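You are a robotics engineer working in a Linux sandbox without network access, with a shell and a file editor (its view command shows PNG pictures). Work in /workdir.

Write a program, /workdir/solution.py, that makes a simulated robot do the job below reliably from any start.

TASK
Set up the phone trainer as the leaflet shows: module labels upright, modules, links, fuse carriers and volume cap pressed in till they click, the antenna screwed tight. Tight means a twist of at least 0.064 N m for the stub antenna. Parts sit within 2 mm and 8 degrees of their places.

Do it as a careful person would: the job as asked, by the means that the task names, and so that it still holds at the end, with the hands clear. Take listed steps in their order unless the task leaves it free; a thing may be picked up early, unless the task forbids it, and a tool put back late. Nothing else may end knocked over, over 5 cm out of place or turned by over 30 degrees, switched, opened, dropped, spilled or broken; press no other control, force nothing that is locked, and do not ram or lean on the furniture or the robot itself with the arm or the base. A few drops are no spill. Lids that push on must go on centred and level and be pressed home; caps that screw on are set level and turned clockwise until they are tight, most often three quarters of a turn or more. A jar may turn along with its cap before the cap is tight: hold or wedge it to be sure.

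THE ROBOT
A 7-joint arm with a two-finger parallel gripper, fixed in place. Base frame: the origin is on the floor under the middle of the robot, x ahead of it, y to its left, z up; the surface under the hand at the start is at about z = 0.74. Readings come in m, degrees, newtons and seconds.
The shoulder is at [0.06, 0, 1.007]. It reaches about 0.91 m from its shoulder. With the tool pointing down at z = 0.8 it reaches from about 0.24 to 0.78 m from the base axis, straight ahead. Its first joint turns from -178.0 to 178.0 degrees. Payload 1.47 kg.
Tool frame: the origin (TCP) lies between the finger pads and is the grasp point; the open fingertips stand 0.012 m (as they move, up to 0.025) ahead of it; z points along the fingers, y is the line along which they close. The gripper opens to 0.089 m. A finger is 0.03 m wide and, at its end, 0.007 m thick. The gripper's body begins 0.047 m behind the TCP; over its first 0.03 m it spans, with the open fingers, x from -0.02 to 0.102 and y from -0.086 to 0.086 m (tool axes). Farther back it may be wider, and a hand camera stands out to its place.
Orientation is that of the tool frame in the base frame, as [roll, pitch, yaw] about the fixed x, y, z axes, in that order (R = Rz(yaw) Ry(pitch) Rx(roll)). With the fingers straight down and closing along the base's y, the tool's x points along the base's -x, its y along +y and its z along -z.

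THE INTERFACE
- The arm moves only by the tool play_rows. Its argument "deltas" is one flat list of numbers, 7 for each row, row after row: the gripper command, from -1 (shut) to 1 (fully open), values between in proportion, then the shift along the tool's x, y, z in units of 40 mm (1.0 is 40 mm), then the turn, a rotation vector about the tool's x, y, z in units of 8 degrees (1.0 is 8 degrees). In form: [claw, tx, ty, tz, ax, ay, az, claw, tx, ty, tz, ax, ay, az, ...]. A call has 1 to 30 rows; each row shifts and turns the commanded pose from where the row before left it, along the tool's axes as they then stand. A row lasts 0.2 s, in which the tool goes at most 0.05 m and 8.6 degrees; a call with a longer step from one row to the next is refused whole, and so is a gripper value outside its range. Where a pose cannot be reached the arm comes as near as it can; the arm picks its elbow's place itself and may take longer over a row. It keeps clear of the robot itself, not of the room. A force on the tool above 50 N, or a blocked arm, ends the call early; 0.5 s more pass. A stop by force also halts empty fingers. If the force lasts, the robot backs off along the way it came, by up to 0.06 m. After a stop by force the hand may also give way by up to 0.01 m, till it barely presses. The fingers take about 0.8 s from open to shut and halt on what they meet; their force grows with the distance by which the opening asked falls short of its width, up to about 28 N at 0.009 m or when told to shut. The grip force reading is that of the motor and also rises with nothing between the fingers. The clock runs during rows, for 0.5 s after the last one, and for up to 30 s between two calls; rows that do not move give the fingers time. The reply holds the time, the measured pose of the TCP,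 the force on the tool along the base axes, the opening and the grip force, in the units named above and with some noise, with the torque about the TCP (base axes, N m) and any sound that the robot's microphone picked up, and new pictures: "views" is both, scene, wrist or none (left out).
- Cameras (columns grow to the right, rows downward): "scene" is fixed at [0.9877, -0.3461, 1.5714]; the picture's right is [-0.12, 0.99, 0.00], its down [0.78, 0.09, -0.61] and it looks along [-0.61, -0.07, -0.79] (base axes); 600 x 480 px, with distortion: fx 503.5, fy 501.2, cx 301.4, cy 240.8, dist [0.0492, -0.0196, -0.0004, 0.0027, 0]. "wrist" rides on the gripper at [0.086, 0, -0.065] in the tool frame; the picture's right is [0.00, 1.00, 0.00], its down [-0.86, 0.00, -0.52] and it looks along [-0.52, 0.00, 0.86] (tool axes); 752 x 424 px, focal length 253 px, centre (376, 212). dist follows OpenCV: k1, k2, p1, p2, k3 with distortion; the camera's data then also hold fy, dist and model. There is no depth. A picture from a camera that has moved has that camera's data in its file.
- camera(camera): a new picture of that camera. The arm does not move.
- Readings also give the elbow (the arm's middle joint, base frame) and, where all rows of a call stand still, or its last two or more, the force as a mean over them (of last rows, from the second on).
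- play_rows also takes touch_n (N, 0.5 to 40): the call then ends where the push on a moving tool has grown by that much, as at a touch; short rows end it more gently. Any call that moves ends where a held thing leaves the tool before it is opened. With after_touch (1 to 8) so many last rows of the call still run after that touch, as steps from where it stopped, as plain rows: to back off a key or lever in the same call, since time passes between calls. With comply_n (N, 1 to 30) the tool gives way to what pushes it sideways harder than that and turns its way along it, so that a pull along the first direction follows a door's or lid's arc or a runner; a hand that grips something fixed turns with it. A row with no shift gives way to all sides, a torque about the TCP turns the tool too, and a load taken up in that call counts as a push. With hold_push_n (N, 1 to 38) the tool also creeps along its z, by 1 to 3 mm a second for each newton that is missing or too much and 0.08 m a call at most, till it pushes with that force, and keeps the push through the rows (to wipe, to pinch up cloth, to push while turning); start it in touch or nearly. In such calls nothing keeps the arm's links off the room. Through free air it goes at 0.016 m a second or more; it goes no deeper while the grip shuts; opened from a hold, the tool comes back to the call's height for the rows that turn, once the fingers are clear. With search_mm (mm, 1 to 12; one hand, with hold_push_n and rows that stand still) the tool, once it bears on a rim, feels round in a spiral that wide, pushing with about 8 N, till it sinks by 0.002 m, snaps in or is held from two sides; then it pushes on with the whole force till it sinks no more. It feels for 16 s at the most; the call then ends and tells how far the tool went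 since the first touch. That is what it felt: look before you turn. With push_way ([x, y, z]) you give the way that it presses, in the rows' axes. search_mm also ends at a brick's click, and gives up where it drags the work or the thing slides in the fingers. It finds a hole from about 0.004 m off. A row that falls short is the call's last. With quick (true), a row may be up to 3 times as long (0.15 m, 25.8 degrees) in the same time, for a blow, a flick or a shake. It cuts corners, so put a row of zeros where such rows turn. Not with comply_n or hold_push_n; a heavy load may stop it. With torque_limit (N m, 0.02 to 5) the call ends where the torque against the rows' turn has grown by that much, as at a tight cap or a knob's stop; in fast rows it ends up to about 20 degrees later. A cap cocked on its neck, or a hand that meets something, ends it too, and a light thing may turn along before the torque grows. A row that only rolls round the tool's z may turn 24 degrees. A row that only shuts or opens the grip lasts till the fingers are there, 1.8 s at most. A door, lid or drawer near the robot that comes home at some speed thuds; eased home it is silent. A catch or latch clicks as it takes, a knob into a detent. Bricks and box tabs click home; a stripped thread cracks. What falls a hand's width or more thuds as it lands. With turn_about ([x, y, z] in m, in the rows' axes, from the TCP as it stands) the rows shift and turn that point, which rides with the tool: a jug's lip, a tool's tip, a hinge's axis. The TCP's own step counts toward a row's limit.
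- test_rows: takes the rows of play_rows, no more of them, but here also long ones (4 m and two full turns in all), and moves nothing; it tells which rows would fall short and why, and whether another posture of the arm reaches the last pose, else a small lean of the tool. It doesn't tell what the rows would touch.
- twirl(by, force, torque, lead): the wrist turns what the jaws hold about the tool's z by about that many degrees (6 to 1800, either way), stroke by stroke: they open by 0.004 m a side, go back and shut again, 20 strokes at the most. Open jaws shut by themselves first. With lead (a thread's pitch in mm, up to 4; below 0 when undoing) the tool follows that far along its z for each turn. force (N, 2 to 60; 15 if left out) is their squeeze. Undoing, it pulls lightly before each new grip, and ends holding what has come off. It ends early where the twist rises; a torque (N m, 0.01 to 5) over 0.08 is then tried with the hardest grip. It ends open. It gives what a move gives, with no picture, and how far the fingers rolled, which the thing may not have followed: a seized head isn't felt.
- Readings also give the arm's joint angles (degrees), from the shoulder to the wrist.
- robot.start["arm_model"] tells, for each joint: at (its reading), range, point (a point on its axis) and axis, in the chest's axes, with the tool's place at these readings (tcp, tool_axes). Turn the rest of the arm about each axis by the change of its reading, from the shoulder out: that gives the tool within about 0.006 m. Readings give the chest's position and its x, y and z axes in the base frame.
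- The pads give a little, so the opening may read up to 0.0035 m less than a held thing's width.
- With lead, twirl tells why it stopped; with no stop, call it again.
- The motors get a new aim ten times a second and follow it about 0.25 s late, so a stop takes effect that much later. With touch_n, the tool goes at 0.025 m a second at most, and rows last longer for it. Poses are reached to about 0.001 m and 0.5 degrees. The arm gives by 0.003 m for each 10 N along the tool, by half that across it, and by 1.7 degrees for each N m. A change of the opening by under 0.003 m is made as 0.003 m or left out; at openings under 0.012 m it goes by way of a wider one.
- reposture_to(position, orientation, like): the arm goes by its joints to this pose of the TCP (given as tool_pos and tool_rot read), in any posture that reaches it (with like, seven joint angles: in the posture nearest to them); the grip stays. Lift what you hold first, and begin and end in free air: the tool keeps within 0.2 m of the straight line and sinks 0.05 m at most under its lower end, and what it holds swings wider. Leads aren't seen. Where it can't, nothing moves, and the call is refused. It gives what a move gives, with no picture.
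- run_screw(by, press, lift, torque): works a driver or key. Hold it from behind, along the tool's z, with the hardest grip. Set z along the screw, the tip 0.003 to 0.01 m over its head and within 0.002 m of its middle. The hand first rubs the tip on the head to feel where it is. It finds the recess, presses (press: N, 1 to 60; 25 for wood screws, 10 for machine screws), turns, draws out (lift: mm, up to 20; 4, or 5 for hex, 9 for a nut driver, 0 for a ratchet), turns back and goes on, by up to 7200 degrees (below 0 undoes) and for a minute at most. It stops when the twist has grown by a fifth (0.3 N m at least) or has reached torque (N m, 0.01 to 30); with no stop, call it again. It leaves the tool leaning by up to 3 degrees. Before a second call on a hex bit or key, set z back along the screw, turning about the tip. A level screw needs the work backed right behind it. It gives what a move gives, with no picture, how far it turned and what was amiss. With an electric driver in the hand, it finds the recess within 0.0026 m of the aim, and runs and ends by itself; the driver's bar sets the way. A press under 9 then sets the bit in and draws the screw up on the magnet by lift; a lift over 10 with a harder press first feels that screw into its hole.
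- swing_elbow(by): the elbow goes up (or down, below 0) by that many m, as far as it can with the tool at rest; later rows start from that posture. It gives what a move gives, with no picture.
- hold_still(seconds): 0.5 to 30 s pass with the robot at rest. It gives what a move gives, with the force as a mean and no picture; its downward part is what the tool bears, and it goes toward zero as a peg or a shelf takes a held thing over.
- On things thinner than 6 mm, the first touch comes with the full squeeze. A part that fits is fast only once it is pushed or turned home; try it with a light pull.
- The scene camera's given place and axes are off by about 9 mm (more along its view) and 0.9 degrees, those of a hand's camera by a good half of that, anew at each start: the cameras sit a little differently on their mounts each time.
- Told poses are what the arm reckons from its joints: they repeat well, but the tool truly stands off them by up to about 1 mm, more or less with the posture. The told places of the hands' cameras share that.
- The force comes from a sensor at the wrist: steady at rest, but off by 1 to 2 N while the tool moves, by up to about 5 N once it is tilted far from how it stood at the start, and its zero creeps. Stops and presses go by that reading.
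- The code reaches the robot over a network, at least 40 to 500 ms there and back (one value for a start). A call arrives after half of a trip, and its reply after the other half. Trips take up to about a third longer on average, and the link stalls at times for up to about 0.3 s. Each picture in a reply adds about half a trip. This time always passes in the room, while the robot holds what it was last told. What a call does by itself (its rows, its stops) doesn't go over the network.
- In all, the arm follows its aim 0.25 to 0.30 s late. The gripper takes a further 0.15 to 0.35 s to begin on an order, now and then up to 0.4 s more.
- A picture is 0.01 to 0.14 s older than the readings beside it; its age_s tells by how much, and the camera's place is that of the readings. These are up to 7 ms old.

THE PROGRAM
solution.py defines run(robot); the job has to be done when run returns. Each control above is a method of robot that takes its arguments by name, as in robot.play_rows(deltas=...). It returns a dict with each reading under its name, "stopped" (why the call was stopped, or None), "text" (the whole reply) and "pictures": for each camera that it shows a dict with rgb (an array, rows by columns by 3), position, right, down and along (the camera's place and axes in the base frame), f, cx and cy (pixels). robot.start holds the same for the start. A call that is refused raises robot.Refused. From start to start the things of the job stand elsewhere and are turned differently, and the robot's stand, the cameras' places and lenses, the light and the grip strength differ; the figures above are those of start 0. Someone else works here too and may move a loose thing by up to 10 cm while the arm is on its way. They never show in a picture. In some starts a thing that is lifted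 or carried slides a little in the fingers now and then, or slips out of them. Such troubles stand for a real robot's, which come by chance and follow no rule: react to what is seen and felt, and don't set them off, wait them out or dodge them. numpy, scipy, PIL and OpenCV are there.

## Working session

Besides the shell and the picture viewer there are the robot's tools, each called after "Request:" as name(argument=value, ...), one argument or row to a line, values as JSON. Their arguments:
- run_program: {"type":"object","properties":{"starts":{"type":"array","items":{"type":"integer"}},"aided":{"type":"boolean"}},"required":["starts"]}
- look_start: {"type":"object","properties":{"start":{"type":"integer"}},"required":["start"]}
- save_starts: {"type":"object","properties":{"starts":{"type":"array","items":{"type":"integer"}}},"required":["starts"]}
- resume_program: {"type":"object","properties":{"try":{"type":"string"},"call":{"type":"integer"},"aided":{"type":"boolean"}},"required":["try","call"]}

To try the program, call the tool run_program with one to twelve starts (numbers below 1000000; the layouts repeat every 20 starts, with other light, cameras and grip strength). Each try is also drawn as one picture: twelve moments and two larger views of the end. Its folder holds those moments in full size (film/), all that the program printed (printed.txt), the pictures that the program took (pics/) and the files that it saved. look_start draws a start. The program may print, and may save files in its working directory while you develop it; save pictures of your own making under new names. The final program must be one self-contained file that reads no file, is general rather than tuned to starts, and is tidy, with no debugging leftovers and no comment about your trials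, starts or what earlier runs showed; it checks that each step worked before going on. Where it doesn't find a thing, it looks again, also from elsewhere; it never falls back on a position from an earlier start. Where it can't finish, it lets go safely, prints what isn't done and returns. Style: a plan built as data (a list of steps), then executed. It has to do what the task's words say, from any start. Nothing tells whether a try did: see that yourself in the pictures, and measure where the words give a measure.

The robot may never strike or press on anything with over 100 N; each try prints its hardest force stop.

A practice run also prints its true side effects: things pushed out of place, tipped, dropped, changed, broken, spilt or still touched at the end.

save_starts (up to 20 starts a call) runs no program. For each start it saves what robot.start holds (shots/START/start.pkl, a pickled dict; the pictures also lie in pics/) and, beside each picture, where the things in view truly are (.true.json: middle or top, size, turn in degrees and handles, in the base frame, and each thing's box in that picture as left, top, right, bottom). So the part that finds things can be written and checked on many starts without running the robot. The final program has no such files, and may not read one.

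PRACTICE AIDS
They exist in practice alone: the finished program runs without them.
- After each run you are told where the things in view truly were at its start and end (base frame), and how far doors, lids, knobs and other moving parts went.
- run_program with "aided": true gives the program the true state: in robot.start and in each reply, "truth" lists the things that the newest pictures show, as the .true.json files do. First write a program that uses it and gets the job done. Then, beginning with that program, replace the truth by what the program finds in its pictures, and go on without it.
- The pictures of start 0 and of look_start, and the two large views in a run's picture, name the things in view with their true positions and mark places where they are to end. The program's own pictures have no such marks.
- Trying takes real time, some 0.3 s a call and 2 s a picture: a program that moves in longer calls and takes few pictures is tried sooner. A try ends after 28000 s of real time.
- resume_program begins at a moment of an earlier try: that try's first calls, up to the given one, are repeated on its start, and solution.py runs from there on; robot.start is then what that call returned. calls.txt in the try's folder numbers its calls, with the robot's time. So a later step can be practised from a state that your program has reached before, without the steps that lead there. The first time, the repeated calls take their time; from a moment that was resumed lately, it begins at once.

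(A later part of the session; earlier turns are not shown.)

```bash
cd /workdir && cat src/z_dev.py build.sh mkx.sh; ls dev; ls runs; df -h . | tail -1
```

```text
np.set_printoptions(suppress=True, precision=2, linewidth=200)
import builtins
NOTES = open('notes.txt', 'w')
def log(*a): builtins.print(*a, file=NOTES, flush=True)
def print(*a): builtins.print(*a); log(*a)
def note(*a): log("   .", *a)
class Logged:
    def __init__(s, robot): s.r = robot; s.start = robot.start; s.Refused = robot.Refused; s.n = 0; s.log = []
    def __getattr__(s, name):
        def call(**k):
            r = getattr(s.r, name)(**k); s.n += 1
            extra = [l for l in r['text'].split('\n') if not l.startswith(('clock', 'tool_', 'force', 'mean force', 'moment', 'grip_w', 'finger_f', 'joint', 'elbow', 'chest', 'stops so far'))]
            extra = ['TOUCH' if 'changed by as much' in l else l for l in extra]
            s.log.append((name, k, {a: b for a, b in r.items() if a != 'pictures'}, list(r.get('pictures', {}))))
            if 'tool_pos' in r:
                B = np.array([[.7071, .7071, 0], [-.7071, .7071, 0], [0, 0, 1]])
                log('#%d %s t%.0f' % (s.n, name[:4], r['clock']), (B @ (np.array(r['tool_pos']) - (.414, -.484, .774)) * 1e3).round(1), 'F', (B @ r.get('mean force', r['force'])).round(1), 'w', r['grip_width'], 'J', np.round(r['joint angles']).astype(int), *[a for a in k if a in ('touch_n', 'search_mm')], *r.get('pictures', {}), *extra)
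            return r
        return call
run_plain = run
RESUME = None
DROPS = [.5] * 8 + [.6] * 10 + [1, 1]
PENDING = {}
def arm_drop(f, step):
    k = PLAN.index(step); rng = np.random.default_rng([k, int(f.bench.robot.start['pictures']['wrist']['rgb'].astype(int).sum())])
    PENDING.clear()
    if rng.random() < DROPS[k]: PENDING.update(mode=rng.choice(4, p=(.2, .45, .25, .1)), rng=rng)
def provoke(f, step):
    hand, arm, bench, rng, mode = f.hand, f.arm, f.bench, PENDING['rng'], PENDING.pop('mode')
    tool = hand.tool_for(bench.seat(step)); way = np.zeros(3)
    if mode == 1:
        way = (tool[:3, 3] - arm.pose[:3, 3]) * (1, 1, 0)
        hand.hover(pose_of(tool[:3, :3], tool[:3, 3] - rng.uniform(.1, .9) * way)); way = unit(way) * .08
    if mode >= 2: hand.hover(tool)
    if mode == 3: hand.approach(bench.seat(step))
    arm.opening = arm.width + .012
    arm.move(shift(*(way + np.r_[rng.normal(0, .003, 2), 0])) @ arm.pose, step=rng.uniform(.02, .04), still=3)
    arm.move(raised(arm.pose, .02)); arm.set_opening(0.0)
    note("DROP", mode, apply(inverse(bench.panel), arm.pose[:3, 3]) * 1e3)
    raise Trouble("dropped on purpose")
insert_plain = Fitter.insert
def insert_dev(s, step):
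    if 'mode' in PENDING: provoke(s, step)
    return insert_plain(s, step)
Fitter.insert = insert_dev
def run(robot):
    import pickle, traceback
    robot = Logged(robot); states = {}
    plain = lambda p: (p.kind, p.colour, p.pose, p.support, p.seen_close)
    complete, open_up = Fitter.complete, Bench.open_up
    def logged_complete(s, step):
        b = s.bench
        if b.mounted.get(step): return True
        note("=====", robot.n, tuple(step))
        states[robot.n] = dict(mount=b.mount, white=b.white, panel=b.panel, leaflet=b.leaflet, loose=[plain(p) for p in b.loose], nests=list(b.nests), mounted={tuple(k): v for k, v in b.mounted.items()}, opening=s.arm.opening)
        if DROPS: arm_drop(s, step)
        ok = complete(s, step)
        if not ok and DROPS:
            print("FAILED", step); s.recover(True); s.hand.astray = None; b.mounted.pop(step, None)
        return ok or bool(DROPS)
    def resumed(b):
        d = pickle.load(open('/workdir/runs/%s/states.pkl' % RESUME[0], 'rb'))[RESUME[1]]
        b.mount, b.white, b.panel, b.leaflet, b.nests, b.arm.opening = d['mount'], d['white'], d['panel'], d['leaflet'], d['nests'], d['opening']
        b.mounted = {Step(*k): v for k, v in d['mounted'].items()}
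        for p in d['loose']: b.loose.append(Part(*p[:4])); b.loose[-1].seen_close = p[4]
        b.place_leaflet(b.leaflet)
    Fitter.complete = logged_complete
    if RESUME: Bench.open_up = resumed
    try: run_plain(robot)
    finally:
        Fitter.complete, Bench.open_up = complete, open_up
        pickle.dump(robot.log, open('log.pkl', 'wb')); pickle.dump(states, open('states.pkl', 'wb'))
#!/bin/bash
# usage: build.sh [run call]
cd /workdir; cat src/[a-z]_*.py > solution.py
if [ -n "$1" ]; then sed -i "s/^RESUME = None/RESUME = ('$1', $2)/" solution.py; fi
python -m py_compile solution.py && wc -l solution.py
#!/bin/bash
cd /workdir; cat src/[a-y]_*.py > solution.py; sed '/^run_plain/,$d' src/z_dev.py >> solution.py; cat $1 >> solution.py; python -m py_compile solution.py
a.png
b.png
brief.py
bundle0.py
cal3.pkl
cal3b.pkl
cmd.py
dims.py
dims2.py
ds.py
ends.py
hues.py
kin.py
kin2.py
leaf.py
leaf0.png
leaf1.png
leaf2.png
leaf_all.png
leaf_mean.png
lib0.py
lib1.py
load.py
m_scene0.png
m_scene12.png
m_scene18.png
m_scene6.png
m_wrist0.png
m_wrist12.png
m_wrist18.png
m_wrist6.png
rec.py
summ.py
t1.py
t10.py
t11.py
t12.py
t13.py
t14.py
t15.py
t16.py
t17.py
t18.py
t19.py
t2.py
t20.py
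t21.py
t22.py
t23.py
t24.py
t25.py
t26.py
t27.py
t28.py
t3.py
t30.py
t31.py
t32.py
t33.py
t34.py
t4.py
t5.py
t6.py
t7.py
t8.py
t9.py
tr.py
tri0.py
truth.py
v1.py
v2.py
v3.py
v4.py
vis0.py
x_drop.py
x_grid.py
x_lean.py
z1.py
z2.py
002_start1
003_start3
004_start3
005_start3
006_start3
007_start3
008_start3
009_start3
010_start3
011_start3
012_start0
012_start1
012_start2
012_start4
013_start0
013_start4
013_start5
013_start6
013_start7
013_start8
014_start5
014_start6
015_start10
015_start11
015_start5
015_start7
015_start8
015_start9
016_start12
016_start13
016_start14
016_start15
016_start16
016_start17
016_start18
016_start19
017_start12
017_start14
018_start13
018_start16
019_start12
020_start12
020_start13
021_start12
021_start14
/dev/vda        252G  4.8G   77G   6% /
```

```bash
cd /workdir && ls runs/020_start12 | head; ls runs/020_start12/film | head -20; cat dev/rec.py dev/v4.py dev/load.py; cat dev/t31.py; cp -r src /tmp/src_021
```

```text
calls.txt
film
film.png
log.pkl
notes.txt
pics
printed.txt
solution.py
states.pkl
00_0s.png
01_43s.png
02_77s.png
03_128s.png
04_181s.png
05_253s.png
06_358s.png
07_493s.png
08_642s.png
09_794s.png
10_929s.png
11_1054s.png
# recoveries: rec.py folder [step numbers] [max lines]
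import sys,re
L=[re.sub(r' +',' ',l.replace('np.float64','').replace('array','')).rstrip() for l in open(sys.argv[1]+'/notes.txt')]
want=[int(x) for x in sys.argv[2].split(',')] if len(sys.argv)>2 else None; mx=int(sys.argv[3]) if len(sys.argv)>3 else 30
steps=[]; n=0
for l in L:
    if l.startswith('#'): n=int(l.split()[0][1:]); continue
    if '=====' in l: steps.append([l])
    elif steps: steps[-1].append('%d %s'%(n,re.sub(r'(\.\d\d)\d+',r'\1',l)))
for k,s in enumerate(steps):
    t='\n'.join(s)
    if want is None:
        if 'DROP' in t or 'The ' in t: print(k,s[0][9:50],'moves',t.count('righting'),'troubles',t.count(' The '),'FAILED'*('FAILED' in t),re.findall(r'DROP.*',t)[:1])
    elif k in want:
        print(s[0]); print('\n'.join([l[:125] for l in s[1:] if re.search('DROP|found|righting|laid|parked|The |home|FAILED|sight',l)][:mx]))
# v4.py folder:call:u:v ...  crops round a panel place
exec(open('/workdir/dev/load.py').read())
ims=[]; C={}
for a in sys.argv[1:]:
    folder,n,u,v=a.split(':'); folder='runs/'+folder; n=int(n)
    if folder not in C: C[folder]=load_run(folder),calib_of(folder)
    R,(mount,panel)=C[folder]
    while 'wrist' not in R[n]['pictures']: n+=1
    r=R[n]; w=View(r['pictures']['wrist'],mount); px=w.project(apply(panel,(float(u)/1e3,float(v)/1e3,0))); z=2; h=80
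    M=np.array([[z,0,-z*(px[0]-h)],[0,z,-z*(px[1]-h)]],float)
    im=cv2.warpAffine(np.ascontiguousarray(r['pictures']['wrist']['rgb'][:,:,::-1]),M,(2*h*z,)*2,flags=cv2.INTER_CUBIC)
    cv2.putText(im,str(n),(5,20),0,.6,(0,0,255),2); ims.append(im)
cv2.imwrite('dev/a.png',grid(ims,min(4,len(ims))))
import pickle, json, time, glob, os, sys
for f in sorted(glob.glob('/workdir/src/[a-y]_*.py')): exec(compile(open(f).read(),f,'exec'))
np.set_printoptions(suppress=True,precision=2,linewidth=170)
def draw(view,items,zoom=4,half=70,centre=None):
    px0=view.project(apply(items[0][1],(0,0,.01))) if centre is None else np.array(centre)
    M=np.array([[zoom,0,-zoom*(px0[0]-half)],[0,zoom,-zoom*(px0[1]-half)]],float)
    im=cv2.warpAffine((255*(np.clip(view.rgb,0,255)/255)**.75)[:,:,::-1].astype('u1'),M,(int(2*half*zoom),)*2,flags=cv2.INTER_CUBIC)
    for shape,pose in items:
        m=match_edges(view,shape,pose,1.5)
        if m is None: continue
        _,pts,tg,n,w,_=m; o=np.linalg.norm(tg-view.project(apply(pose,pts)),axis=1)
        for p,oo,ww in zip(view.project(apply(pose,pts)),o,w):
            q=M@np.r_[p,1]; cv2.circle(im,(int(round(q[0])),int(round(q[1]))),1,(0,255,0) if ww>.3 and abs(oo)<.8 else (255,0,255),-1)
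    return im
def grid(ims,n):
    ims=list(ims)
    while len(ims)%n: ims.append(ims[0]*0)
    return np.vstack([np.hstack(ims[k:k+n]) for k in range(0,len(ims),n)])
def tool_of(r): return pose_of(Rotation.from_euler('xyz',r['tool_rot'],degrees=True).as_matrix(),r['tool_pos'])
def note(*a): print("   .",*a) if VERB else None
VERB=False
def load_run(folder):
    L=pickle.load(open(folder+'/log.pkl','rb')); files=sorted(f for f in glob.glob(folder+'/pics/*.png') if not os.path.basename(f).startswith('000')); out={}; k=0; last=None
    for n,(name,kw,r,pics) in enumerate(L,1):
        if 'tool_pos' in r: last=r
        r=dict(last,**r); r['pictures']={}; r['call']=(name,kw)
        for cam in pics:
            r['pictures'][cam]=Pic(files[k]); assert cam in files[k],(cam,files[k]); k+=1
        out[n]=r
    return out
class Pic(dict):
    def __init__(s,f):
        s.f=f; s.update(json.load(open(f[:-4]+'.json')))
    def __missing__(s,k):
        if k=='rgb': return cv2.imread(s.f)[:,:,::-1]
        raise KeyError(k)
def calib_of(folder):
    import re
    l=[x for x in open(folder+'/notes.txt') if 'calibrated' in x][0]; v=[float(x) for x in re.findall(r'-?\d+\.?\d*',l)]
    return motion(np.array(v[:6])/1e3),level(np.array(v[6:9])/1e3,v[9])
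def episodes(folder):
    """per pick: kind, colour, calls of sight/around/gripped, held pose, calls of held views, insertion notes"""
    import re
    R=load_run(folder); mount,panel=calib_of(folder); out=[]; n=0; kind=None; cur=None
    nums=lambda l:[float(x) for x in re.findall(r'-?\d+\.?\d*',l.replace('float64',''))]
    for l in open(folder+'/notes.txt'):
        if l.startswith('#'): n=int(l.split()[0][1:]); continue
        m=n if R.get(n,{}).get('pictures') else n+1
        if '=====' in l: kind,colour=re.findall(r"'([^']*)'",l)[:2]
        elif '. sight' in l: cur=dict(kind=kind,colour=colour,sight=m,views=[],notes=[])
        elif '. around' in l: cur['around']=m
        elif '. gripped' in l:
            v=nums(l); T=tool_of(R[m]); cur['gripped']=m; cur['pose']=level(apply(T,np.array(v[9:12])/1e3),yaw_of(panel)); cur['uv']=v[6:8]; cur['held']=inverse(T)@cur['pose']; out.append(cur)
        elif '. held' in l: cur['views'].append(m)
        elif re.search('inserted|home|searched',l): cur['notes'].append(nums(l)[:3])
    return R,mount,panel,out
def hand_view(r,mount):
    v=View(r['pictures']['wrist'],mount); v.blockers=[(box(*l),tool_of(r)) for l in finger_boxes(r['grip_width'])]; return v
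exec(open('/workdir/dev/load.py').read())
class Rb:
    start=pickle.load(open('/workdir/shots/12/start.pkl','rb'))
def bench_at(k,folder='runs/016_start12'):
    st=pickle.load(open(folder+'/states.pkl','rb')); d=list(st.values())[k]; b=Bench(Rb)
    b.mount,b.white,b.panel,b.leaflet,b.nests=d['mount'],d['white'],d['panel'],d['leaflet'],list(d['nests'])
    b.mounted={Step(*q):v for q,v in d['mounted'].items()}; b.loose=[Part(*p[:4]) for p in d['loose']]; b.place_leaflet(b.leaflet)
    s=PLAN[k]; p=min([p for p in b.loose if (p.kind,p.colour)==(s.kind,s.colour)],key=lambda p:distance(p.pose,b.panel)); b.loose.remove(p)
    if p.model.foot: b.nests.append((p.kind,p.pose))
    return b,s
def lean_of(T): return np.degrees(np.arctan2(T[2,0],-T[2,2]))
if __name__=='__main__':
  for k in map(int,sys.argv[1:]):
    b,s=bench_at(k); h=Hand(b)
    for rest in rests_of(s.kind)[1:]:
        if KINDS[s.kind].repeat!=360 and rest[2,0]+rest[2,1]<-.1: continue
        for where in ((.41,.07,-PANEL_HEIGHT),(s.place[0]+.003,s.place[1]-.027*(s.kind=='link'),0)):
            p=Part(s.kind,s.colour,rested(s.kind,b.panel@turn('z',20)@rest,apply(b.panel,where))); r=Righter(h); t=time.time(); out=[]
            for _ in range(4):
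                m=r.plan(p)
                if m is None: out.append('NONE'); break
                out.append('pick %.0f ax%d put %.0f tilt %.0f at %s'%(lean_of(p.pose@m.grip.pose),np.abs(m.grip.pose[:3,1]).argmax(),lean_of(m.pose@m.grip.pose),tilt_of(m.pose),((inverse(b.panel)@m.pose)[:2,3]*1e3).round().astype(int)))
                if tilt_of(m.pose)<1: break
                p=Part(s.kind,s.colour,m.pose)
            print(k,s.kind[:4],rest[2,:3].round(1),'spot' if where[2] else 'panel','%.0fs'%(time.time()-t),' | '.join(out),flush=True)
```

View /workdir/start0/pics/000_scene.png

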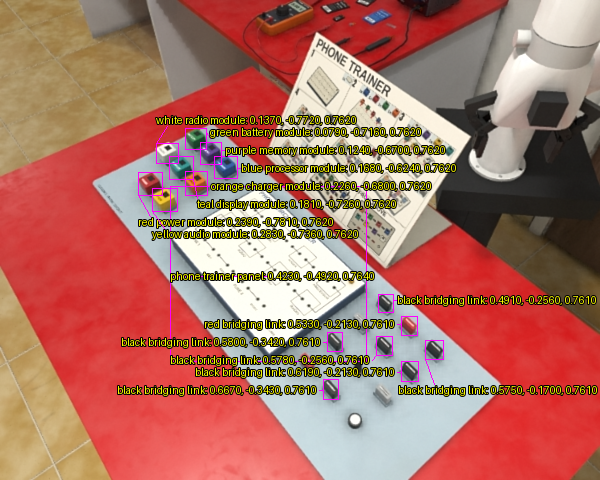

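```bash
cd /workdir && for r in 021_start12 021_start14; do python dev/rec.py runs/$r; cat runs/$r/printed.txt | sed 's/^The [a-z]* [a-z ]*: //' | cut -c1-220 | sort | uniq -c | sort -rn | head -20; done
```

```text
1 44 (2, 'module', 'green', (-0.042, 0.062) moves 7 troubles 8 FAILED ['DROP 1 [-168.31 74.85 100.46]']
2 170 (2, 'module', 'red', (0.042, 0.062),  moves 5 troubles 7  ['DROP 2 [40.59 63.94 97.66]']
4 363 (3, 'module', 'teal', (-0.126, 0.0),  moves 1 troubles 1  ['DROP 0 [-335.97 8.5 99.26]']
5 446 (3, 'module', 'yellow', (-0.042, 0.0) moves 1 troubles 1  ['DROP 1 [ 8.44 24.08 101.56]']
6 517 (3, 'module', 'purple', (0.042, 0.0), moves 3 troubles 3  ['DROP 0 [-334.59 88.95 96.46]']
7 606 (3, 'module', 'white', (0.126, 0.0),  moves 0 troubles 8 FAILED ['DROP 2 [124.19 7.27 101.06]']
9 2826 (4, 'link', 'black', (0.0, 0.062), ' moves 0 troubles 2  ['DROP 1 [119.18 58.84 99.06]']
10 2892 (4, 'link', 'black', (0.084, 0.062), moves 0 troubles 8 FAILED ['DROP 1 [ 71.3 76.36 100.46]']
11 2997 (4, 'link', 'black', (-0.084, 0.0),  moves 0 troubles 8 FAILED ['DROP 1 [30.58 15.17 99.86]']
13 3126 (4, 'link', 'black', (0.084, 0.0), ' moves 0 troubles 8 FAILED []
14 3227 (5, 'link', 'red', (-0.076, -0.064), moves 1 troubles 1  ['DROP 2 [-75.9 -63.6 99.36]']
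15 3297 (5, 'link', 'red', (0.074, -0.064),  moves 15 troubles 8 FAILED ['DROP 3 [ 75.87 -66.83 67.26]']
17 3665 (6, 'fuse carrier', 'grey', (0.024,  moves 1 troubles 8 FAILED []
18 4140 (7, 'volume cap', 'black', (0.13, -0 moves 44 troubles 8 FAILED ['DROP 2 [127.73 -64.38 91.06]']
19 4976 (7, 'antenna', 'black', (0.146, 0.09 moves 7 troubles 8 FAILED ['DROP 2 [141.65 94.04 113.96]']
     29 it lies where the hand cannot take it.
     16 the fingers met something on the way down.
     13 dropped on purpose.
      7 it is not to be found.
      6 the arm refused a move: it found no way there; nothing moved.
      5 there is no stand from which to take it anew.
      5 it will not stand up.
      3 Not done: the black link of step 4.
      2 none stands within reach.
      2 a place is out of the arm's reach.
      1 there is no free way for the arm.
      1 it does not go down on its stand.
      1 Not done: the white module of step 3.
      1 Not done: the red link of step 5.
      1 Not done: the grey fuse carrier of step 6.
      1 Not done: the green module of step 2.
      1 Not done: the black volume cap of step 7.
      1 Not done: the black antenna of step 7.
      1 FAILED Step(number=7, kind='volume cap', colour='black', place=(0.13, -0.064), finish='press')
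      1 FAILED Step(number=7, kind='antenna', colour='black', place=(0.146, 0.096), finish='screw')
0 14 (2, 'module', 'orange', (-0.126, 0.062 moves 1 troubles 1  ['DROP 2 [-125.9 62.79 97.21]']
2 120 (2, 'module', 'red', (0.042, 0.062),  moves 2 troubles 3  ['DROP 1 [79.07 69.39 97.71]']
3 249 (2, 'module', 'blue', (0.126, 0.062), moves 0 troubles 1  ['DROP 0 [-270.52 89.21 97.41]']
4 289 (3, 'module', 'teal', (-0.126, 0.0),  moves 2 troubles 2  ['DROP 2 [-125.42 -3.04 98.81]']
6 420 (3, 'module', 'purple', (0.042, 0.0), moves 3 troubles 2  ['DROP 0 [-339.1 93.16 97.81]']
7 546 (3, 'module', 'white', (0.126, 0.0),  moves 1 troubles 8 FAILED ['DROP 2 [125.61 6.95 101.41]']
9 2187 (4, 'link', 'black', (0.0, 0.062), ' moves 2 troubles 1  ['DROP 1 [ 92.49 79.67 103.41]']
10 2268 (4, 'link', 'black', (0.084, 0.062), moves 9 troubles 8 FAILED ['DROP 1 [ 49.75 58.09 100.71]']
11 2457 (4, 'link', 'black', (-0.084, 0.0),  moves 0 troubles 1  ['DROP 2 [-84.73 -0.03 99.31]']
12 2491 (4, 'link', 'black', (0.0, 0.0), 'pr moves 6 troubles 8 FAILED ['DROP 1 [100.79 17.08 100.11]']
14 2650 (5, 'link', 'red', (-0.076, -0.064), moves 0 troubles 1  ['DROP 3 [-76.16 -64.12 67.91]']
16 2718 (6, 'fuse carrier', 'grey', (-0.126, moves 3 troubles 8 FAILED ['DROP 2 [-128.24 -63.09 105.81]']
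18 3739 (7, 'volume cap', 'black', (0.13, -0 moves 1 troubles 8 FAILED ['DROP 3 [123. -56.05 68.51]']
19 5886 (7, 'antenna', 'black', (0.146, 0.09 moves 0 troubles 1  ['DROP 1 [180.47 66.56 114.31]']
     14 dropped on purpose.
     13 it is not to be found.
     11 the fingers met something on the way down.
      6 it lies where the hand cannot take it.
      3 there is no stand from which to take it anew.
      2 there is no free way for the arm.
      2 the arm refused a move: it found no way there; nothing moved.
      2 Not done: the black link of step 4.
      1 it does not go down on its stand.
      1 a place is out of the arm's reach.
      1 Not done: the white module of step 3.
      1 Not done: the grey fuse carrier of step 6.
      1 Not done: the black volume cap of step 7.
      1 FAILED Step(number=7, kind='volume cap', colour='black', place=(0.13, -0.064), finish='press')
      1 FAILED Step(number=6, kind='fuse carrier', colour='grey', place=(-0.126, -0.064), finish='press')
      1 FAILED Step(number=4, kind='link', colour='black', place=(0.084, 0.062), finish='press')
      1 FAILED Step(number=4, kind='link', colour='black', place=(0.0, 0.0), finish='press')
      1 FAILED Step(number=3, kind='module', colour='white', place=(0.126, 0.0), finish='press')
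```

```bash
cd /workdir && for r in 021_start12 021_start14; do grep -B3 -E "refused a move|no free way|out of the arm" runs/$r/notes.txt | cut -c1-150 | grep -v "^--" | grep -vE "\. (held|gripped|laid|panel)"; echo; done | head -70
```

```text
#220 play t485 [100.9  74.2  47.9] F [ 0.1  0.3 -0.7] w 0.036 J [-21  29  -2 117 -70  66 142] touch_n
#221 play t486 [100.1  73.5  67.4] F [-0.1  0.5 -0.4] w 0.036 J [-21  26  -2 118 -69  66 140]
#222 play t487 [99.8 74.1 93.8] F [ 0.   0.  -0.6] w 0.036 J [-21  23  -2 118 -68  68 137]
The red module: the arm refused a move: it found no way there; nothing moved.
#250 play t553 [409.2 104.4  21.7] F [-0.   0.6 -0.4] w 0.036 J [ -8  26  -3 119 -84  19 -68] touch_n
#251 play t554 [409.4 104.9  69.8] F [ 0.2  0.4 -0.5] w 0.036 J [-10  20  -1 121 -73  21 -79]
#252 play t555 [409.6 104.5  83.4] F [ 0.1  0.5 -0.3] w 0.036 J [-10  18   0 122 -70  22 -83]
The red module: the arm refused a move: it found no way there; nothing moved.
   . fallen 0.7924268101876144 0.7995311446627272 [409.95  68.83  -7.  ]
   . found 0.7924268101876144 False [399.27  69.89 -11.44] [-1.  0. -0.]
   . righting 90.05900355266836 lean 38.00000794248214 52.05900355905864 to 0.0 0.036
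The red module: there is no free way for the arm.
   . fallen 0.44813139077524167 0.951800774572519 [-330.65   88.86    2.  ]
   . found 0.951800774572519 True [-338.02   88.96  -11.93] [0.28 0.02 0.96]
   . righting 16.52552973889221 lean 16.464925510430902 1.4339734841114762 to 0.0 0.036
The purple module: a place is out of the arm's reach.
   . fallen 0.4567402912880001 0.9203772769506536 [-331.86   87.45    2.  ]
   . found 0.9203772769506536 True [-338.34   88.51  -11.64] [0.28 0.02 0.96]
   . righting 16.195615954598914 lean 16.14871066027075 1.248444197819964 to 0.0 0.036
The purple module: a place is out of the arm's reach.
#3407 play t9305 [418.6  67.7  22.8] F [-0.5 -0.1  0.2] w 0.0272 J [  5  69 -18  43 -12  94 -50] touch_n
#3408 play t9306 [418.   69.   70.8] F [-0.5  0.1  0.1] w 0.0272 J [  5  65 -18  42 -13  98 -52]
#3409 play t9307 [418.4  68.2  83.6] F [-0.7  0.1  0.3] w 0.0272 J [  5  65 -18  40 -13 100 -53]
The red link: the arm refused a move: it found no way there; nothing moved.
#3517 play t9563 [418.5  67.2  23.3] F [-0.4  0.2  0.2] w 0.0272 J [  4  68 -16  44 -14  93 -49] touch_n
#3518 play t9565 [418.5  67.7  70.5] F [-0.4  0.3  0. ] w 0.0272 J [  4  65 -16  42 -15  98 -51]
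The red link: the arm refused a move: it found no way there; nothing moved.
#3586 play t9726 [417.6  68.   23.1] F [-0.1  0.2  0.3] w 0.0272 J [  4  68 -16  44 -14  94 -50] touch_n
#3587 play t9727 [418.   67.9  70.4] F [-0.1  0.1 -0.2] w 0.0272 J [  4  65 -17  41 -14  99 -52]
The red link: the arm refused a move: it found no way there; nothing moved.
#3635 play t9848 [418.   68.2  23.2] F [0.2 0.2 0.3] w 0.0272 J [  4  69 -15  42 -15  95 -50] touch_n
#3636 play t9850 [417.3  68.8  70.7] F [-0.1  0.1  0. ] w 0.0272 J [  4  65 -16  41 -15  99 -52]
The red link: the arm refused a move: it found no way there; nothing moved.

#361 play t778 [-336.5   14.1   81.5] F [0.  0.4 0.3] w 0.036 J [-82  49  -3  68  14  53 135]
#362 play t780 [-335.9   13.9   91.3] F [0.1 0.6 0.6] w 0.036 J [-82  48  -3  67  14  54 136]
The teal module: the arm refused a move: it found no way there; nothing moved.
   . fallen 0.7580826146780797 0.7451896526834134 [408.37  69.5   -4.  ]
   . found 0.7580826146780797 False [397.34  69.62 -11.47] [ 1. -0. -0.]
   . righting 90.18520358358437 lean 38.000010882433315 52.18520361106735 to 8.537736462515939e-07 0.036
The purple module: there is no free way for the arm.
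#1542 play t4344 [124.6 -17.8  55.2] F [-0.1  1.1  0.3] w 0.036 J [ -44   36    3   91   -2   54 -160] touch_n
#1543 play t4346 [124.5 -17.2  72.9] F [0.2 1.1 0.4] w 0.036 J [ -44   34    3   90   -2   56 -160]
#1544 play t4347 [124.8 -17.3  85.9] F [-0.1  1.1  0.6] w 0.036 J [ -44   33    3   89   -2   58 -160]
The white module: the arm refused a move: it found no way there; nothing moved.
   . fallen 0.4016974279733523 0.8591492088263192 [411.13 100.53 -13.  ]
   . found 0.8591492088263192 True [403.99  94.79  -6.16] [ 0.53 -0.61 -0.59]
   . righting 126.50522931558658 lean 53.01221066296044 0.6391358488682215 to 89.99999999999999 0.027
The black link: a place is out of the arm's reach.
#2331 play t6709 [403.  113.3  28.6] F [-0.8  1.1  0.9] w 0.0272 J [ 42  38 -51 122 107  19 -16] touch_n
#2332 play t6710 [404.2 113.5  76.1] F [-0.8  0.8  0.8] w 0.0272 J [ 46  30 -54 124  92  16  -5]
The black link: there is no free way for the arm.
```

```bash
cd /workdir && grep calibrated runs/021_start14/notes.txt; python dev/rec.py runs/021_start14 7 14; grep -n "patch\|fallen" runs/021_start14/notes.txt | sed -n 20,24p; awk '/^#/{n=$1} /patch|fallen/{print n, $0}' runs/021_start14/notes.txt | awk '{sub("#","",$1); if ($1>546 && $1<640 || $1>1540 && $1<1600) print}' | cut -c1-120
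```

```text
   . calibrated [2.91 0.52 6.76 0.44 8.9  4.47] [ 413.6  -484.6   774.39] 44.90435963674161 0.0405659427958085 [38, 28, 24, 35, 30]
 . ===== 546 (3, 'module', 'white', (0.126, 0.0), 'press')
550  . sight white module [ 0.01 -0.52 0.08] 0.93 white module [-0.1 -0.53 0.16] 0.93
557  . DROP 2 [125.61 6.95 101.41]
557 The white module: dropped on purpose.
869 The white module: it is not to be found.
1199 The white module: it is not to be found.
1512 The white module: it is not to be found.
1537  . found 0.73 False [126.73 -10.98 10.56] [-0. 0.54 0.84]
1537  . righting 32.91 lean 0.00 32.91 to 8.53e-07 0.03
1544 The white module: the arm refused a move: it found no way there; nothing moved.
1548 The white module: there is no stand from which to take it anew.
1555  . laid [ 1.11 0.51 -11.49]
1858 The white module: it is not to be found.
2153 The white module: it is not to be found.
2153 FAILED Step(number=3, kind='module', colour='white', place=(0.12, 0.0), finish='press')
663:   . fallen 0.7580826146780797 0.7451896526834134 [408.37  69.5   -4.  ]
676:   . patch 0.747549738896502 [409.14  70.62  -7.  ]
681:   . fallen 0.7909576507740771 0.7849940696141279 [409.08  69.39  -4.  ]
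782:   . patch 0.3004468484639906 [ 69.29 109.83  -7.  ]
789:   . fallen 0.25947676576481576 0.3908635269549939 [ 79.42 103.57   5.  ]
157 . patch 0.7896278097736756 [81.56 72.55 -7. ]
565 . patch 0.3004468484639906 [ 69.29 109.83 -7. ]
571 . fallen 0.25947676576481576 0.3908635269549939 [ 79.42 103.57 5. ]
571 . patch 0.2663164183513119 [180.63 117.11 -7. ]
577 . fallen 0.31538981771519053 0.3393811839634073 [160.68 94.09 14. ]
577 . patch 0.18723236052279502 [154.13 8.55 -7. ]
583 . fallen 0.29760819450964937 0.37665674981913116 [151.86 15.84 5. ]
583 . patch 0.12852384802766947 [106.01 8.15 -7. ]
589 . fallen 0.333389454205587 0.4574870653148263 [118.57 -6.53 35. ]
591 . patch 0.44396348221520315 [152.5 26.45 -7. ]
597 . fallen 0.3065925072245989 0.3860337432017474 [153.32 30.75 5. ]
597 . patch 0.30756743410566134 [ 81.41 -132.67 -7. ]
603 . fallen 0.16830507359374605 0.29955412347089216 [ 75.64 -152.75 -22. ]
603 . patch 0.27159322200453384 [73.41 73.32 -7. ]
609 . fallen 0.30764616053951255 0.3937599003433705 [84.12 70.04 5. ]
609 . patch 0.21066919328863576 [-50.58 110.98 -7. ]
615 . fallen 0.3197120587937023 0.4285075941110528 [-32.92 98.83 11. ]
617 . patch 0.16415877483149258 [156.5 -98.33 -7. ]
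623 . fallen 0.21853198586799227 0.2561535049478413 [ 145.71 -126.28 50. ]
623 . patch 0.09103051500282358 [196.64 -51.71 -7. ]
629 . fallen 0.20186208559264593 0.19710997024860136 [187.12 -82.75 44. ]
629 . patch 0.06004747697464137 [183.18 -97.1 -7. ]
635 . fallen 0.22436518383024914 0.26368683148734934 [ 161.25 -123.35 50. ]
637 . patch 0.11340116753575663 [125.11 -16.97 -7. ]
1560 . patch 0.4211223295521517 [427.7 62.57 -7. ]
1566 . fallen 0.31613039051184505 0.3255253325606237 [435.93 74.46 -22. ]
1566 . patch 0.018444547084766116 [365.2 129.96 -7. ]
1572 . fallen 0.1730303910501403 0.21423112761361426 [355.13 147.84 -22. ]
1572 . patch -0.035492844057765816 [432.07 129.37 -7. ]
1578 . fallen 0.1197308931175978 0.1569140105887349 [434.32 149.32 -22. ]
1580 . patch 0.14778572399294398 [442.26 81.12 -7. ]
1586 . fallen 0.2725698278564201 0.33319954564369086 [439.08 69.71 -22. ]
1586 . patch 0.10083662571321897 [440.75 42.71 -7. ]
1592 . fallen 0.2515877410289241 0.2907297730621047 [437.39 53.33 -22. ]
1594 . patch 0.014049620250726758 [142.06 104.21 -7. ]
5463 . fallen 0.1924651307989308 0.342857942608403 [-185.15 -67.58 17. ]
5465 . patch -0.02292485107821976 [118.28 0.4 -7. ]
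5471 . fallen 0.38560201309652514 0.5864778988665564 [114.74 0.2 5. ]
5471 . patch -0.043772779614000945 [74.24 65.04 -7. ]
5477 . fallen 0.3461094573377597 0.5357929303789843 [75.96 62.35 5. ]
5479 . patch 0.10474446209422461 [ 1.52 -118.57 -7. ]
5485 . fallen 0.20525671662247572 0.3594765384141633 [ -31.7 -125.71 17. ]
5485 . patch 0.061208730633154025 [-155.01 -119.49 -7. ]
5489 . fallen 0.24730935715146302 0.4193131292405267 [-150.89 -129.48 20. ]
5489 . patch 0.0021193325598529433 [-243.23 -79.87 -7. ]
5493 . fallen 0.3760109202200683 0.5534346753864954 [-264.91 -72. -22. ]
5493 . patch -0.002306340606290147 [ 39.87 -118.16 -7. ]
5499 . fallen 0.25607890990296067 0.4460561914303791 [ 60.33 -113.66 -22. ]
5501 . patch 0.18061600861344518 [-112.64 -117.58 -7. ]
5505 . fallen 0.26229033204427454 0.4776980387550448 [-110.86 -119.12 -10. ]
5505 . patch 0.1422264676645345 [ -82. -116.91 -7. ]
5511 . fallen 0.12748292434189468 0.28072020893619 [ -92.19 -134.58 50. ]
5511 . patch 0.09886690687687072 [-239.52 -6.31 -7. ]
5517 . fallen 0.49185139313734094 0.4652743551679218 [-263.15 8.62 -22. ]
5517 . patch 0.05541629682035379 [ -29.84 -116.97 -7. ]
5523 . fallen 0.2046674366765047 0.3790888633528369 [ -46.1 -122.07 8. ]
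5525 . patch 0.13183945770724154 [-336.47 -69.9 -7. ]
5525 . patch 0.13098513655270316 [-334.18 5.21 -7. ]
5531 . fallen 0.37511349899383606 0.42361015346303654 [-336.39 10.44 -19. ]
5531 . patch 0.10522966482267113 [-269.01 5.78 -7. ]
5537 . fallen 0.3800833688814229 0.4284462611888747 [-271.43 9.72 -16. ]
5537 . patch 0.10317130058161464 [-276.9 -69.84 -7. ]
5541 . patch 0.14515452943398227 [-340.08 -49.75 -7. ]
5541 . patch 0.13382198816909135 [-283.23 -49.73 -7. ]
5545 . fallen 0.42620764202788175 0.5081284783194902 [-275.61 -67.16 -22. ]
5545 . patch 0.12342350506323896 [-402.13 9.27 -7. ]
5549 . patch 0.15673629889466575 [-401.98 86.32 -7. ]
5555 . fallen 0.3658477764825162 0.49761211833150043 [-400.85 89.25 -16. ]
5555 . patch 0.06592616451608091 [-340.86 86.17 -7. ]
5561 . fallen 0.36462143099696787 0.3116150754997119 [-356.21 88. 20. ]
5561 . patch -0.0012195543734937475 [-397.69 25.75 -7. ]
5565 . fallen 0.3497940037191691 0.5042828445424161 [-395.4 12.5 -22. ]
5567 . patch 0.20297143654521718 [-409.81 32.01 -7. ]
5569 . patch 0.12348697190650329 [-308.43 90.74 -7. ]
5575 . fallen 0.4242056088953006 0.37332290879503305 [-345.71 91.05 26. ]
5575 . patch 0.09439898025214133 [-352.67 31.71 -7. ]
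5581 . fallen 0.407440274749128 0.4524296191204212 [-340.62 12.62 -22. ]
5588 . patch 0.7164488263680407 [413.99 86.61 -7. ]
5594 . fallen 0.35134919717435203 0.45341542752391506 [411.76 82.95 -4. ]
5594 . patch 0.31525319662665047 [409.41 58.55 -7. ]
5600 . fallen 0.445977554775465 0.48430587277761644 [409.39 71.28 -7. ]
5600 . patch 0.13221139666458104 [248.46 -58.88 -7. ]
5606 . fallen 0.4749095784278365 0.5021831567402788 [225.73 -68.47 -22. ]
5606 . patch 0.12104733755898006 [301.35 -58.24 -7. ]
5612 . fallen 0.46662331011540154 0.4358196117432111 [283.35 -67.77 -22. ]
5614 . patch 0.18328371968003093 [359.98 2.7 -7. ]
5620 . fallen 0.10419628935771191 0.3119603880135985 [391.66 28.31 50. ]
5620 . patch 0.12567138944842426 [363.41 56.28 -7. ]
5626 . fallen 0.3735871426934988 0.3547869158083107 [394.41 64.73 29. ]
5626 . patch 0.07626326392194543 [363.19 111.58 -7. ]
5632 . fallen 0.3380650032691114 0.2667021694243138 [387.9 89.13 29. ]
5634 . patch 0.16003709201078176 [249.79 -1.19 -7. ]
5640 . fallen 0.40215891556194283 0.44215230766183405 [224.21 -6.2 -22. ]
5642 . patch 0.12927884383161053 [430.78 113.61 -7. ]
5648 . fallen 0.21264182311188487 0.28240915711740944 [447.89 97.22 50. ]
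5648 . patch 0.07333739807574051 [435.62 53.41 -7. ]
5654 . fallen 0.260322370734027 0.2782247388478138 [444.71 72.21 50. ]
5656 . patch 0.11638669561380499 [387.38 28.41 -7. ]
5662 . fallen 0.15701131517969402 0.21476049214504145 [370.27 1.8 17. ]
5662 . patch 0.10412671661190478 [274.28 -70.18 -7. ]
5668 . fallen 0.4559559802623299 0.46100210847512063 [283.36 -70.3 -22. ]
5668 . patch 0.10021606503190741 [276.39 46.75 -7. ]
5674 . fallen 0.14547285090065573 0.19015101159125158 [277.62 16.06 50. ]
5674 . patch 0.07935876230370181 [218.48 -70.14 -7. ]
5680 . fallen 0.46319636756988014 0.45513674802385085 [218.34 -70.27 -22. ]
5682 . patch 0.2658101124241107 [401.96 82.44 -7. ]
5688 . fallen 0.39109770915222386 0.481781002642648 [411.44 83.05 -4. ]
5688 . patch 0.17310789118893471 [287.53 -58.55 -7. ]
5694 . fallen 0.46323584828740527 0.44425272730381626 [276.65 -69.82 -22. ]
5694 . patch 0.16257847308021112 [239.17 -60.09 -7. ]
5700 . fallen 0.42846707029639675 0.4211128301456011 [219.73 -67.26 -22. ]
5700 . patch 0.126825852408075 [338.17 50.04 -7. ]
5706 . fallen 0.462957373139011 0.4948534094903472 [338.14 54.81 -22. ]
5708 . patch 0.2688132291418036 [ 147.4 -118.14 -7. ]
5714 . fallen 0.19911587987337312 0.3362290222247035 [ 157.35 -131.54 38. ]
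5714 . patch 0.1184025066151358 [ 0.43 -117.28 -7. ]
5720 . fallen 0.25366094174181486 0.4026998618594273 [ 10.73 -116.35 -10. ]
5720 . patch 0.06929578367846305 [194.02 -82.24 -7. ]
5726 . fallen 0.2703704584069629 0.3297903966487823 [176.75 -95.59 44. ]
5728 . patch 0.29469081892751237 [ 169.86 -103.09 -7. ]
5734 . fallen 0.21125752605349338 0.3797769168347972 [172.69 -94.59 -13. ]
5734 . patch 0.24120926210407467 [170.12 -65.86 -7. ]
5740 . fallen 0.1495909461564053 0.2709572070273525 [174.37 -74.34 -7. ]
5740 . patch 0.11987911048963257 [170.36 -30.79 -7. ]
5746 . fallen 0.18295354353103904 0.2763278567728821 [172.45 -47.4 2. ]
5748 . patch 0.06014478588761929 [180.89 -69.7 -7. ]
5754 . fallen 0.22383303168482255 0.31862201734732615 [177.64 -82.4 -4. ]
5754 . patch -0.018361669780391165 [-37. -63.3 -7. ]
5760 . fallen 0.29498418881655364 0.7037823749965245 [-34.54 -63.63 5. ]
5760 . patch -0.022471248200336996 [-17.21 -63.34 -7. ]
5766 . fallen 0.2935069064795889 0.511964069189443 [-16.17 -63.67 5. ]
5766 . patch -0.025712815226786256 [-228.49 3.29 -7. ]
5772 . fallen 0.4638265249548004 0.47254782363521414 [-261.3 9.6 -22. ]
5774 . patch 0.07343352428304742 [-13.39 0.74 -7. ]
5780 . fallen 0.3627911708322886 0.5335319121772303 [-9.66 -1.71 5. ]
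5780 . patch -0.02157398935393276 [118.08 0.34 -7. ]
5786 . fallen 0.40445667457146833 0.5446271958862429 [114.56 0.04 5. ]
5788 . patch 0.10740396922411759 [-159.83 -119.13 -7. ]
5792 . fallen 0.39665179705808923 0.9722057430231014 [-148.61 -114.74 -22. ]
5792 . patch 0.009565481481434601 [ 26.67 -118.18 -7. ]
5798 . fallen 0.2270045895902715 0.5222800678644466 [ 41.75 -113.72 -22. ]
5798 . patch -0.007683944542111798 [-242.96 -80.56 -7. ]
5802 . fallen 0.38253074811730364 0.6167734811309972 [-264.58 -72.77 -22. ]
5804 . patch 0.16826999308276008 [-111.34 -117.41 -7. ]
5808 . fallen 0.29027374929463423 0.45968283281912914 [-122.27 -118.96 -10. ]
5808 . patch 0.1382209520319606 [ -72.13 -116.93 -7. ]
5814 . fallen 0.11845147866245552 0.23992654296228588 [ -81.32 -134.59 50. ]
5814 . patch 0.1118952725969593 [-239.74 -6.99 -7. ]
5820 . fallen 0.46215256883358236 0.4988031324727913 [-263.4 7.87 -22. ]
5820 . patch 0.08705071516442528 [ -46.34 -117.14 -7. ]
5826 . fallen 0.3018094771009711 0.2811240887173423 [ -65.63 -129.07 32. ]
5828 . patch 0.19647008521482584 [-271.12 5.02 -7. ]
5834 . fallen 0.3718584898317926 0.4379189104890327 [-273.14 10.21 -19. ]
5834 . patch 0.13142837900370563 [-334. 4.96 -7. ]
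5840 . fallen 0.3776679165831902 0.44250862896215754 [-336.27 10.16 -19. ]
5840 . patch 0.12543132394171788 [-336.76 -70.02 -7. ]
5840 . patch 0.04473421206376632 [-373.79 72.43 -7. ]
5846 . fallen 0.34634860500782333 0.43708097601470514 [-392.89 84.92 -22. ]
5848 . patch 0.13762625800627445 [-338.79 -49.64 -7. ]
5848 . patch 0.13652400862454983 [-283.27 -49.99 -7. ]
5852 . fallen 0.4020004834775012 0.49993617078051716 [-275.7 -67.35 -22. ]
5852 . patch 0.09720008304908517 [-402.97 9.4 -7. ]
5854 . patch 0.1673892751099732 [-403.06 86.17 -7. ]
5860 . fallen 0.3264344752219165 0.43668488807739636 [-401.67 90.06 -19. ]
5860 . patch 0.08630230958865276 [-341.14 86.45 -7. ]
5866 . fallen 0.5160609100413144 0.27461188434123546 [-353.54 87.28 23. ]
5868 . patch 0.20491332088749067 [-409.96 32.12 -7. ]
5870 . patch 0.10048945717113128 [-308.55 89.57 -7. ]
5876 . fallen 0.34841659230311495 0.3571146428919726 [-345.85 89.88 26. ]
5876 . patch 0.08994114059862277 [-352.78 32.05 -7. ]
5882 . fallen 0.3942188481196561 0.4222102366438378 [-340.7 13.09 -22. ]
5903 . patch 0.6651111326397632 [217.68 38.04 -7. ]
5909 . fallen 0.7335307416325594 0.7330556473636866 [216.97 37.31 -4. ]
```

```bash
cd /workdir && sed -i 's/float(u)\/1e3,float(v)\/1e3,0))); z=2; h=80/float(u)\/1e3,float(v)\/1e3,0))); z=2; h=80; print(n,px.round(),end="; ")/' dev/v4.py && python dev/v4.py 021_start14:563:126:-11 021_start14:565:126:-11 021_start14:567:126:-11 021_start14:569:126:-11 021_start14:1560:415:70 021_start14:1562:415:70 021_start14:1564:415:70 021_start14:1566:415:70; ls runs/021_start14/pics | head -5;  ls runs/021_start14/pics | wc -l
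```

```text
565 [362. 556.]; 565 [362. 556.]; 567 [ 68. 494.]; 569 [-424.  117.]; 1560 [ -22476. -131903.]; 1562 [432. 592.]; 1564 [-604.  319.]; 1566 [415. 644.]; 000_scene.json
000_scene.png
000_wrist.json
000_wrist.png
002_wrist.json
5210
```

```bash
cd /workdir && sed -i "s/files=sorted(f for f in glob.glob(folder+'\/pics\/\*.png') if not os.path.basename(f).startswith('000'))/files=sorted((f for f in glob.glob(folder+'\/pics\/*.png') if not os.path.basename(f).startswith('000_')),key=lambda f:(int(os.path.basename(f).split('_')[0]),f))/" dev/load.py && python dev/v4.py 021_start14:563:126:-11 021_start14:567:126:-11 021_start14:569:126:-11 021_start14:571:126:-11 021_start14:1560:415:70 021_start14:1562:415:70 021_start14:1564:415:70 021_start14:1566:415:70
```

```text
565 [368. 215.]; 567 [260.  22.]; 569 [563. 142.]; 571 [212. 298.]; 1560 [361. 231.]; 1562 [386. 238.]; 1564 [358. 245.]; 1566 [381. 210.]; 
```

View /workdir/dev/a.png

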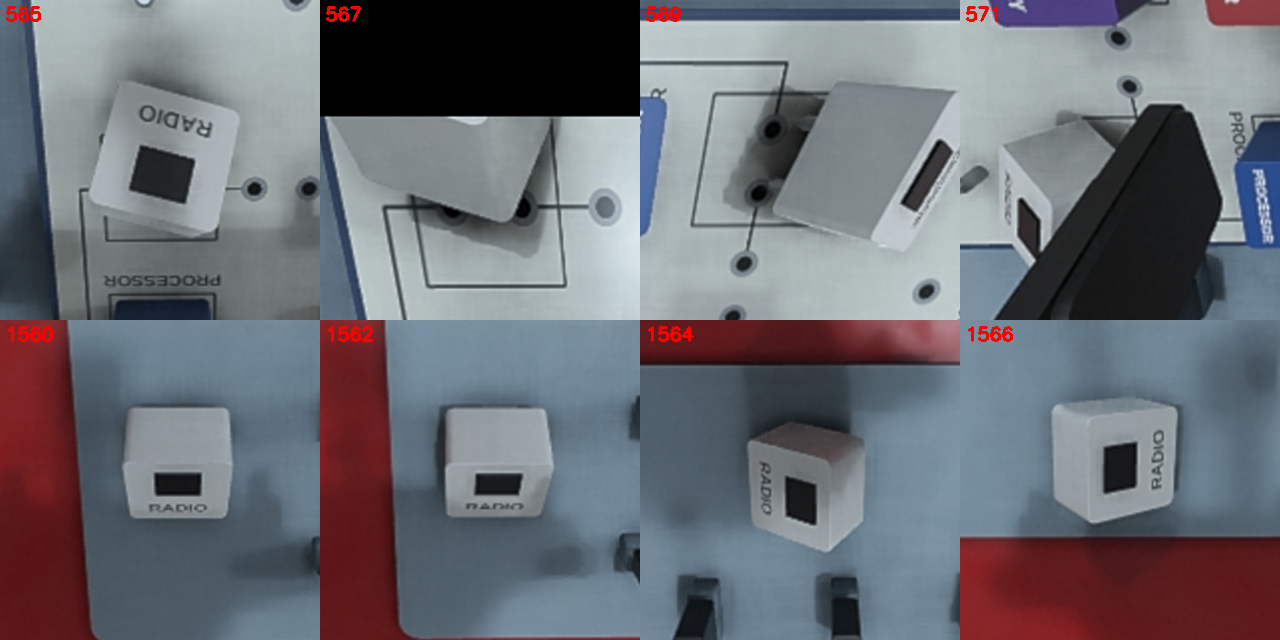

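```bash
cd /workdir && python dev/rec.py runs/021_start14 10,12 22 | cut -c1-118; python dev/rec.py runs/021_start12 15,18,19 14 | cut -c1-118
```

```text
 . ===== 2268 (4, 'link', 'black', (0.084, 0.062), 'press')
2270  . sight black link [ 0.45 0.03 -0.1 ] 0.95 black link [ 0.46 0.09 -0.09] 0.95
2277  . DROP 1 [ 49.75 58.09 100.71]
2277 The black link: dropped on purpose.
2291  . found 0.72 False [87.22 79.63 6. ] [ 0. -1. -0.]
2291  . righting 90.02 lean 0.02 0.00 to 89.99 0.03
2300  . laid [ -0.1 -1.09 -38.82]
2311  . found 0.85 True [403.99 94.79 -6.16] [ 0.53 -0.61 -0.59]
2311  . righting 126.50 lean 53.01 0.63 to 89.99 0.02
2311 The black link: a place is out of the arm's reach.
2324  . found 0.82 True [403.96 94.74 -6.15] [ 0.55 -0.6 -0.59]
2324  . righting 126.10 lean 35.95 29.68 to 89.99 0.02
2332 The black link: there is no free way for the arm.
2336 The black link: there is no stand from which to take it anew.
2343  . laid [ 0.84 0.99 -40.67]
2354  . found 0.85 False [417.43 138.55 -23.17] [-0. 1. -0.]
2354  . righting 90.02 lean 0.00 0.02 to 89.99 0.02
2363  . laid [ 0.47 -0.19 -39.88]
2374  . found 0.88 False [423.53 106.05 -8.21] [ 0. -0. -1.]
2374  . righting 179.91 lean 60.00 29.91 to 89.99 0.02
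2385  . laid [-16.62 0.18 -28.52]
2402  . found 0.56 False [420.42 99.39 -23.33] [ 0. 1. -0.]
2402  . righting 90.00 lean 52.00 38.00 to 0.0 0.02
 . ===== 2491 (4, 'link', 'black', (0.0, 0.0), 'press')
2493  . sight black link [0.16 0.13 0.08] 0.95 black link [ 0.08 0.22 -0.09] 0.95
2500  . DROP 1 [100.79 17.08 100.11]
2500 The black link: dropped on purpose.
2514  . found 0.75 True [195.11 33.79 -15.79] [ 0.63 0.78 -0.03]
2514 The black link: it lies where the hand cannot take it.
2533  . found 0.65 False [420.31 99.3 -23.5 ] [-0. 1. -0.]
2533  . righting 90.09 lean 0.00 0.09 to 89.99 0.02
2536 The black link: the fingers met something on the way down.
2549  . found 0.70 False [420.36 99.57 -23.19] [ 0. 1. -0.]
2549  . righting 90.01 lean 0.00 0.01 to 89.99 0.02
2552 The black link: the fingers met something on the way down.
2565  . found 0.75 False [420.45 99.4 -23.49] [ 0. 1. -0.]
2565  . righting 90.04 lean 0.02 0.04 to 89.99 0.02
2568 The black link: the fingers met something on the way down.
2581  . found 0.84 False [420.36 99.68 -23.1 ] [ 0. 1. -0.]
2581  . righting 90.02 lean 0.00 0.02 to 89.99 0.02
2584 The black link: the fingers met something on the way down.
2597  . found 0.85 False [420.42 99.64 -23.32] [ 0. 1. -0.]
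2597  . righting 90.02 lean 15.00 14.97 to 89.99 0.02
2600 The black link: the fingers met something on the way down.
2613  . found 0.81 False [420.29 99.6 -23.29] [-0. -1. -0.]
2613  . righting 90.02 lean 15.00 14.97 to 89.99 0.02
 . ===== 3297 (5, 'link', 'red', (0.074, -0.064), 'press')
3299  . sight red link [-0.28 -0.01 0.02] 0.95 red link [-0.3 -0.01 -0.04] 0.95
3307  . DROP 3 [ 75.87 -66.83 67.26]
3307 The red link: dropped on purpose.
3321  . found 0.83 False [ 75.12 -88.72 6.67] [-0. -1. 0.]
3321  . righting 89.99 lean 0.00 0.00 to 89.99 0.02
3330  . laid [0.25 0.82 0.89]
3341  . found 0.86 False [398.99 69.48 -23.1 ] [-0. -1. -0.]
3341  . righting 90.04 lean 0.01 0.04 to 89.99 0.02
3350  . laid [ 0.28 0.45 -0.09]
3361  . found 0.75 False [400.11 69.97 -23.27] [ 0. 1. -0.]
3361  . righting 90.02 lean 0.00 0.02 to 89.99 0.02
3370  . laid [-0.13 0.4 0.37]
3381  . found 0.81 False [400.02 69.83 -23.01] [-0. -1. -0.]
3381  . righting 90.02 lean 0.01 0.02 to 89.99 0.02
 . ===== 4140 (7, 'volume cap', 'black', (0.13, -0.064), 'press')
4142  . sight black volume cap [ 0.04 -0.06 -0.02] 0.92 black volume cap [ 0.03 -0.06 -0.01] 0.92
4149  . DROP 2 [127.73 -64.38 91.06]
4149 The black volume cap: dropped on purpose.
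4161  . found 0.94 False [130.74 -63.71 14.08] [ 0. 0. -1.]
4161  . righting 179.99 lean 60.00 28.50 to 91.5 0.02
4174  . laid [-1.91 -0.31 -2.99]
4183  . found 0.86 True [399.17 68.6 -7.1 ] [0. 1. 0.06]
4183  . righting 86.44 lean 0.08 5.05 to 91.5 0.02
4192  . laid [ 1.02 0.16 -11.64]
4201  . found 0.82 True [403.93 64.19 -6.6 ] [0.03 1. 0.08]
4201  . righting 85.64 lean 1.56 5.85 to 91.5 0.02
4210  . laid [ 1.43 0.06 -13.23]
4219  . found 0.84 True [403.94 64.13 -6.97] [-0.02 1. 0.08]
4219  . righting 85.67 lean 0.90 5.83 to 91.5 0.02
 . ===== 4976 (7, 'antenna', 'black', (0.146, 0.096), 'screw')
4978  . sight black antenna [ 0.4 -0.23 0.06] 0.76 black antenna [ 0.35 -0.26 0.04] 0.76
4985  . DROP 2 [141.65 94.04 113.96]
4985 The black antenna: dropped on purpose.
4999  . found 0.85 False [132.18 110.93 8.86] [ 0. 1. -0.08]
4999  . righting 94.44 lean 30.00 64.44 to 8.53e-07 0.01
5003 The black antenna: the fingers met something on the way down.
5016  . found 0.87 False [132.21 110.91 9.08] [ 0. 1. -0.08]
5016  . righting 94.40 lean 52.00 42.40 to 8.53e-07 0.01
5021 The black antenna: the fingers met something on the way down.
5035  . found 0.85 False [132.18 111.05 8.71] [ 0. 1. -0.08]
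5035  . righting 94.46 lean 60.00 34.46 to 8.53e-07 0.01
5040 The black antenna: the fingers met something on the way down.
5054  . found 0.88 False [132.23 110.88 9. ] [-1. 0. -0.08]
5054  . righting 94.39 lean 30.00 64.39 to 8.53e-07 0.01
```

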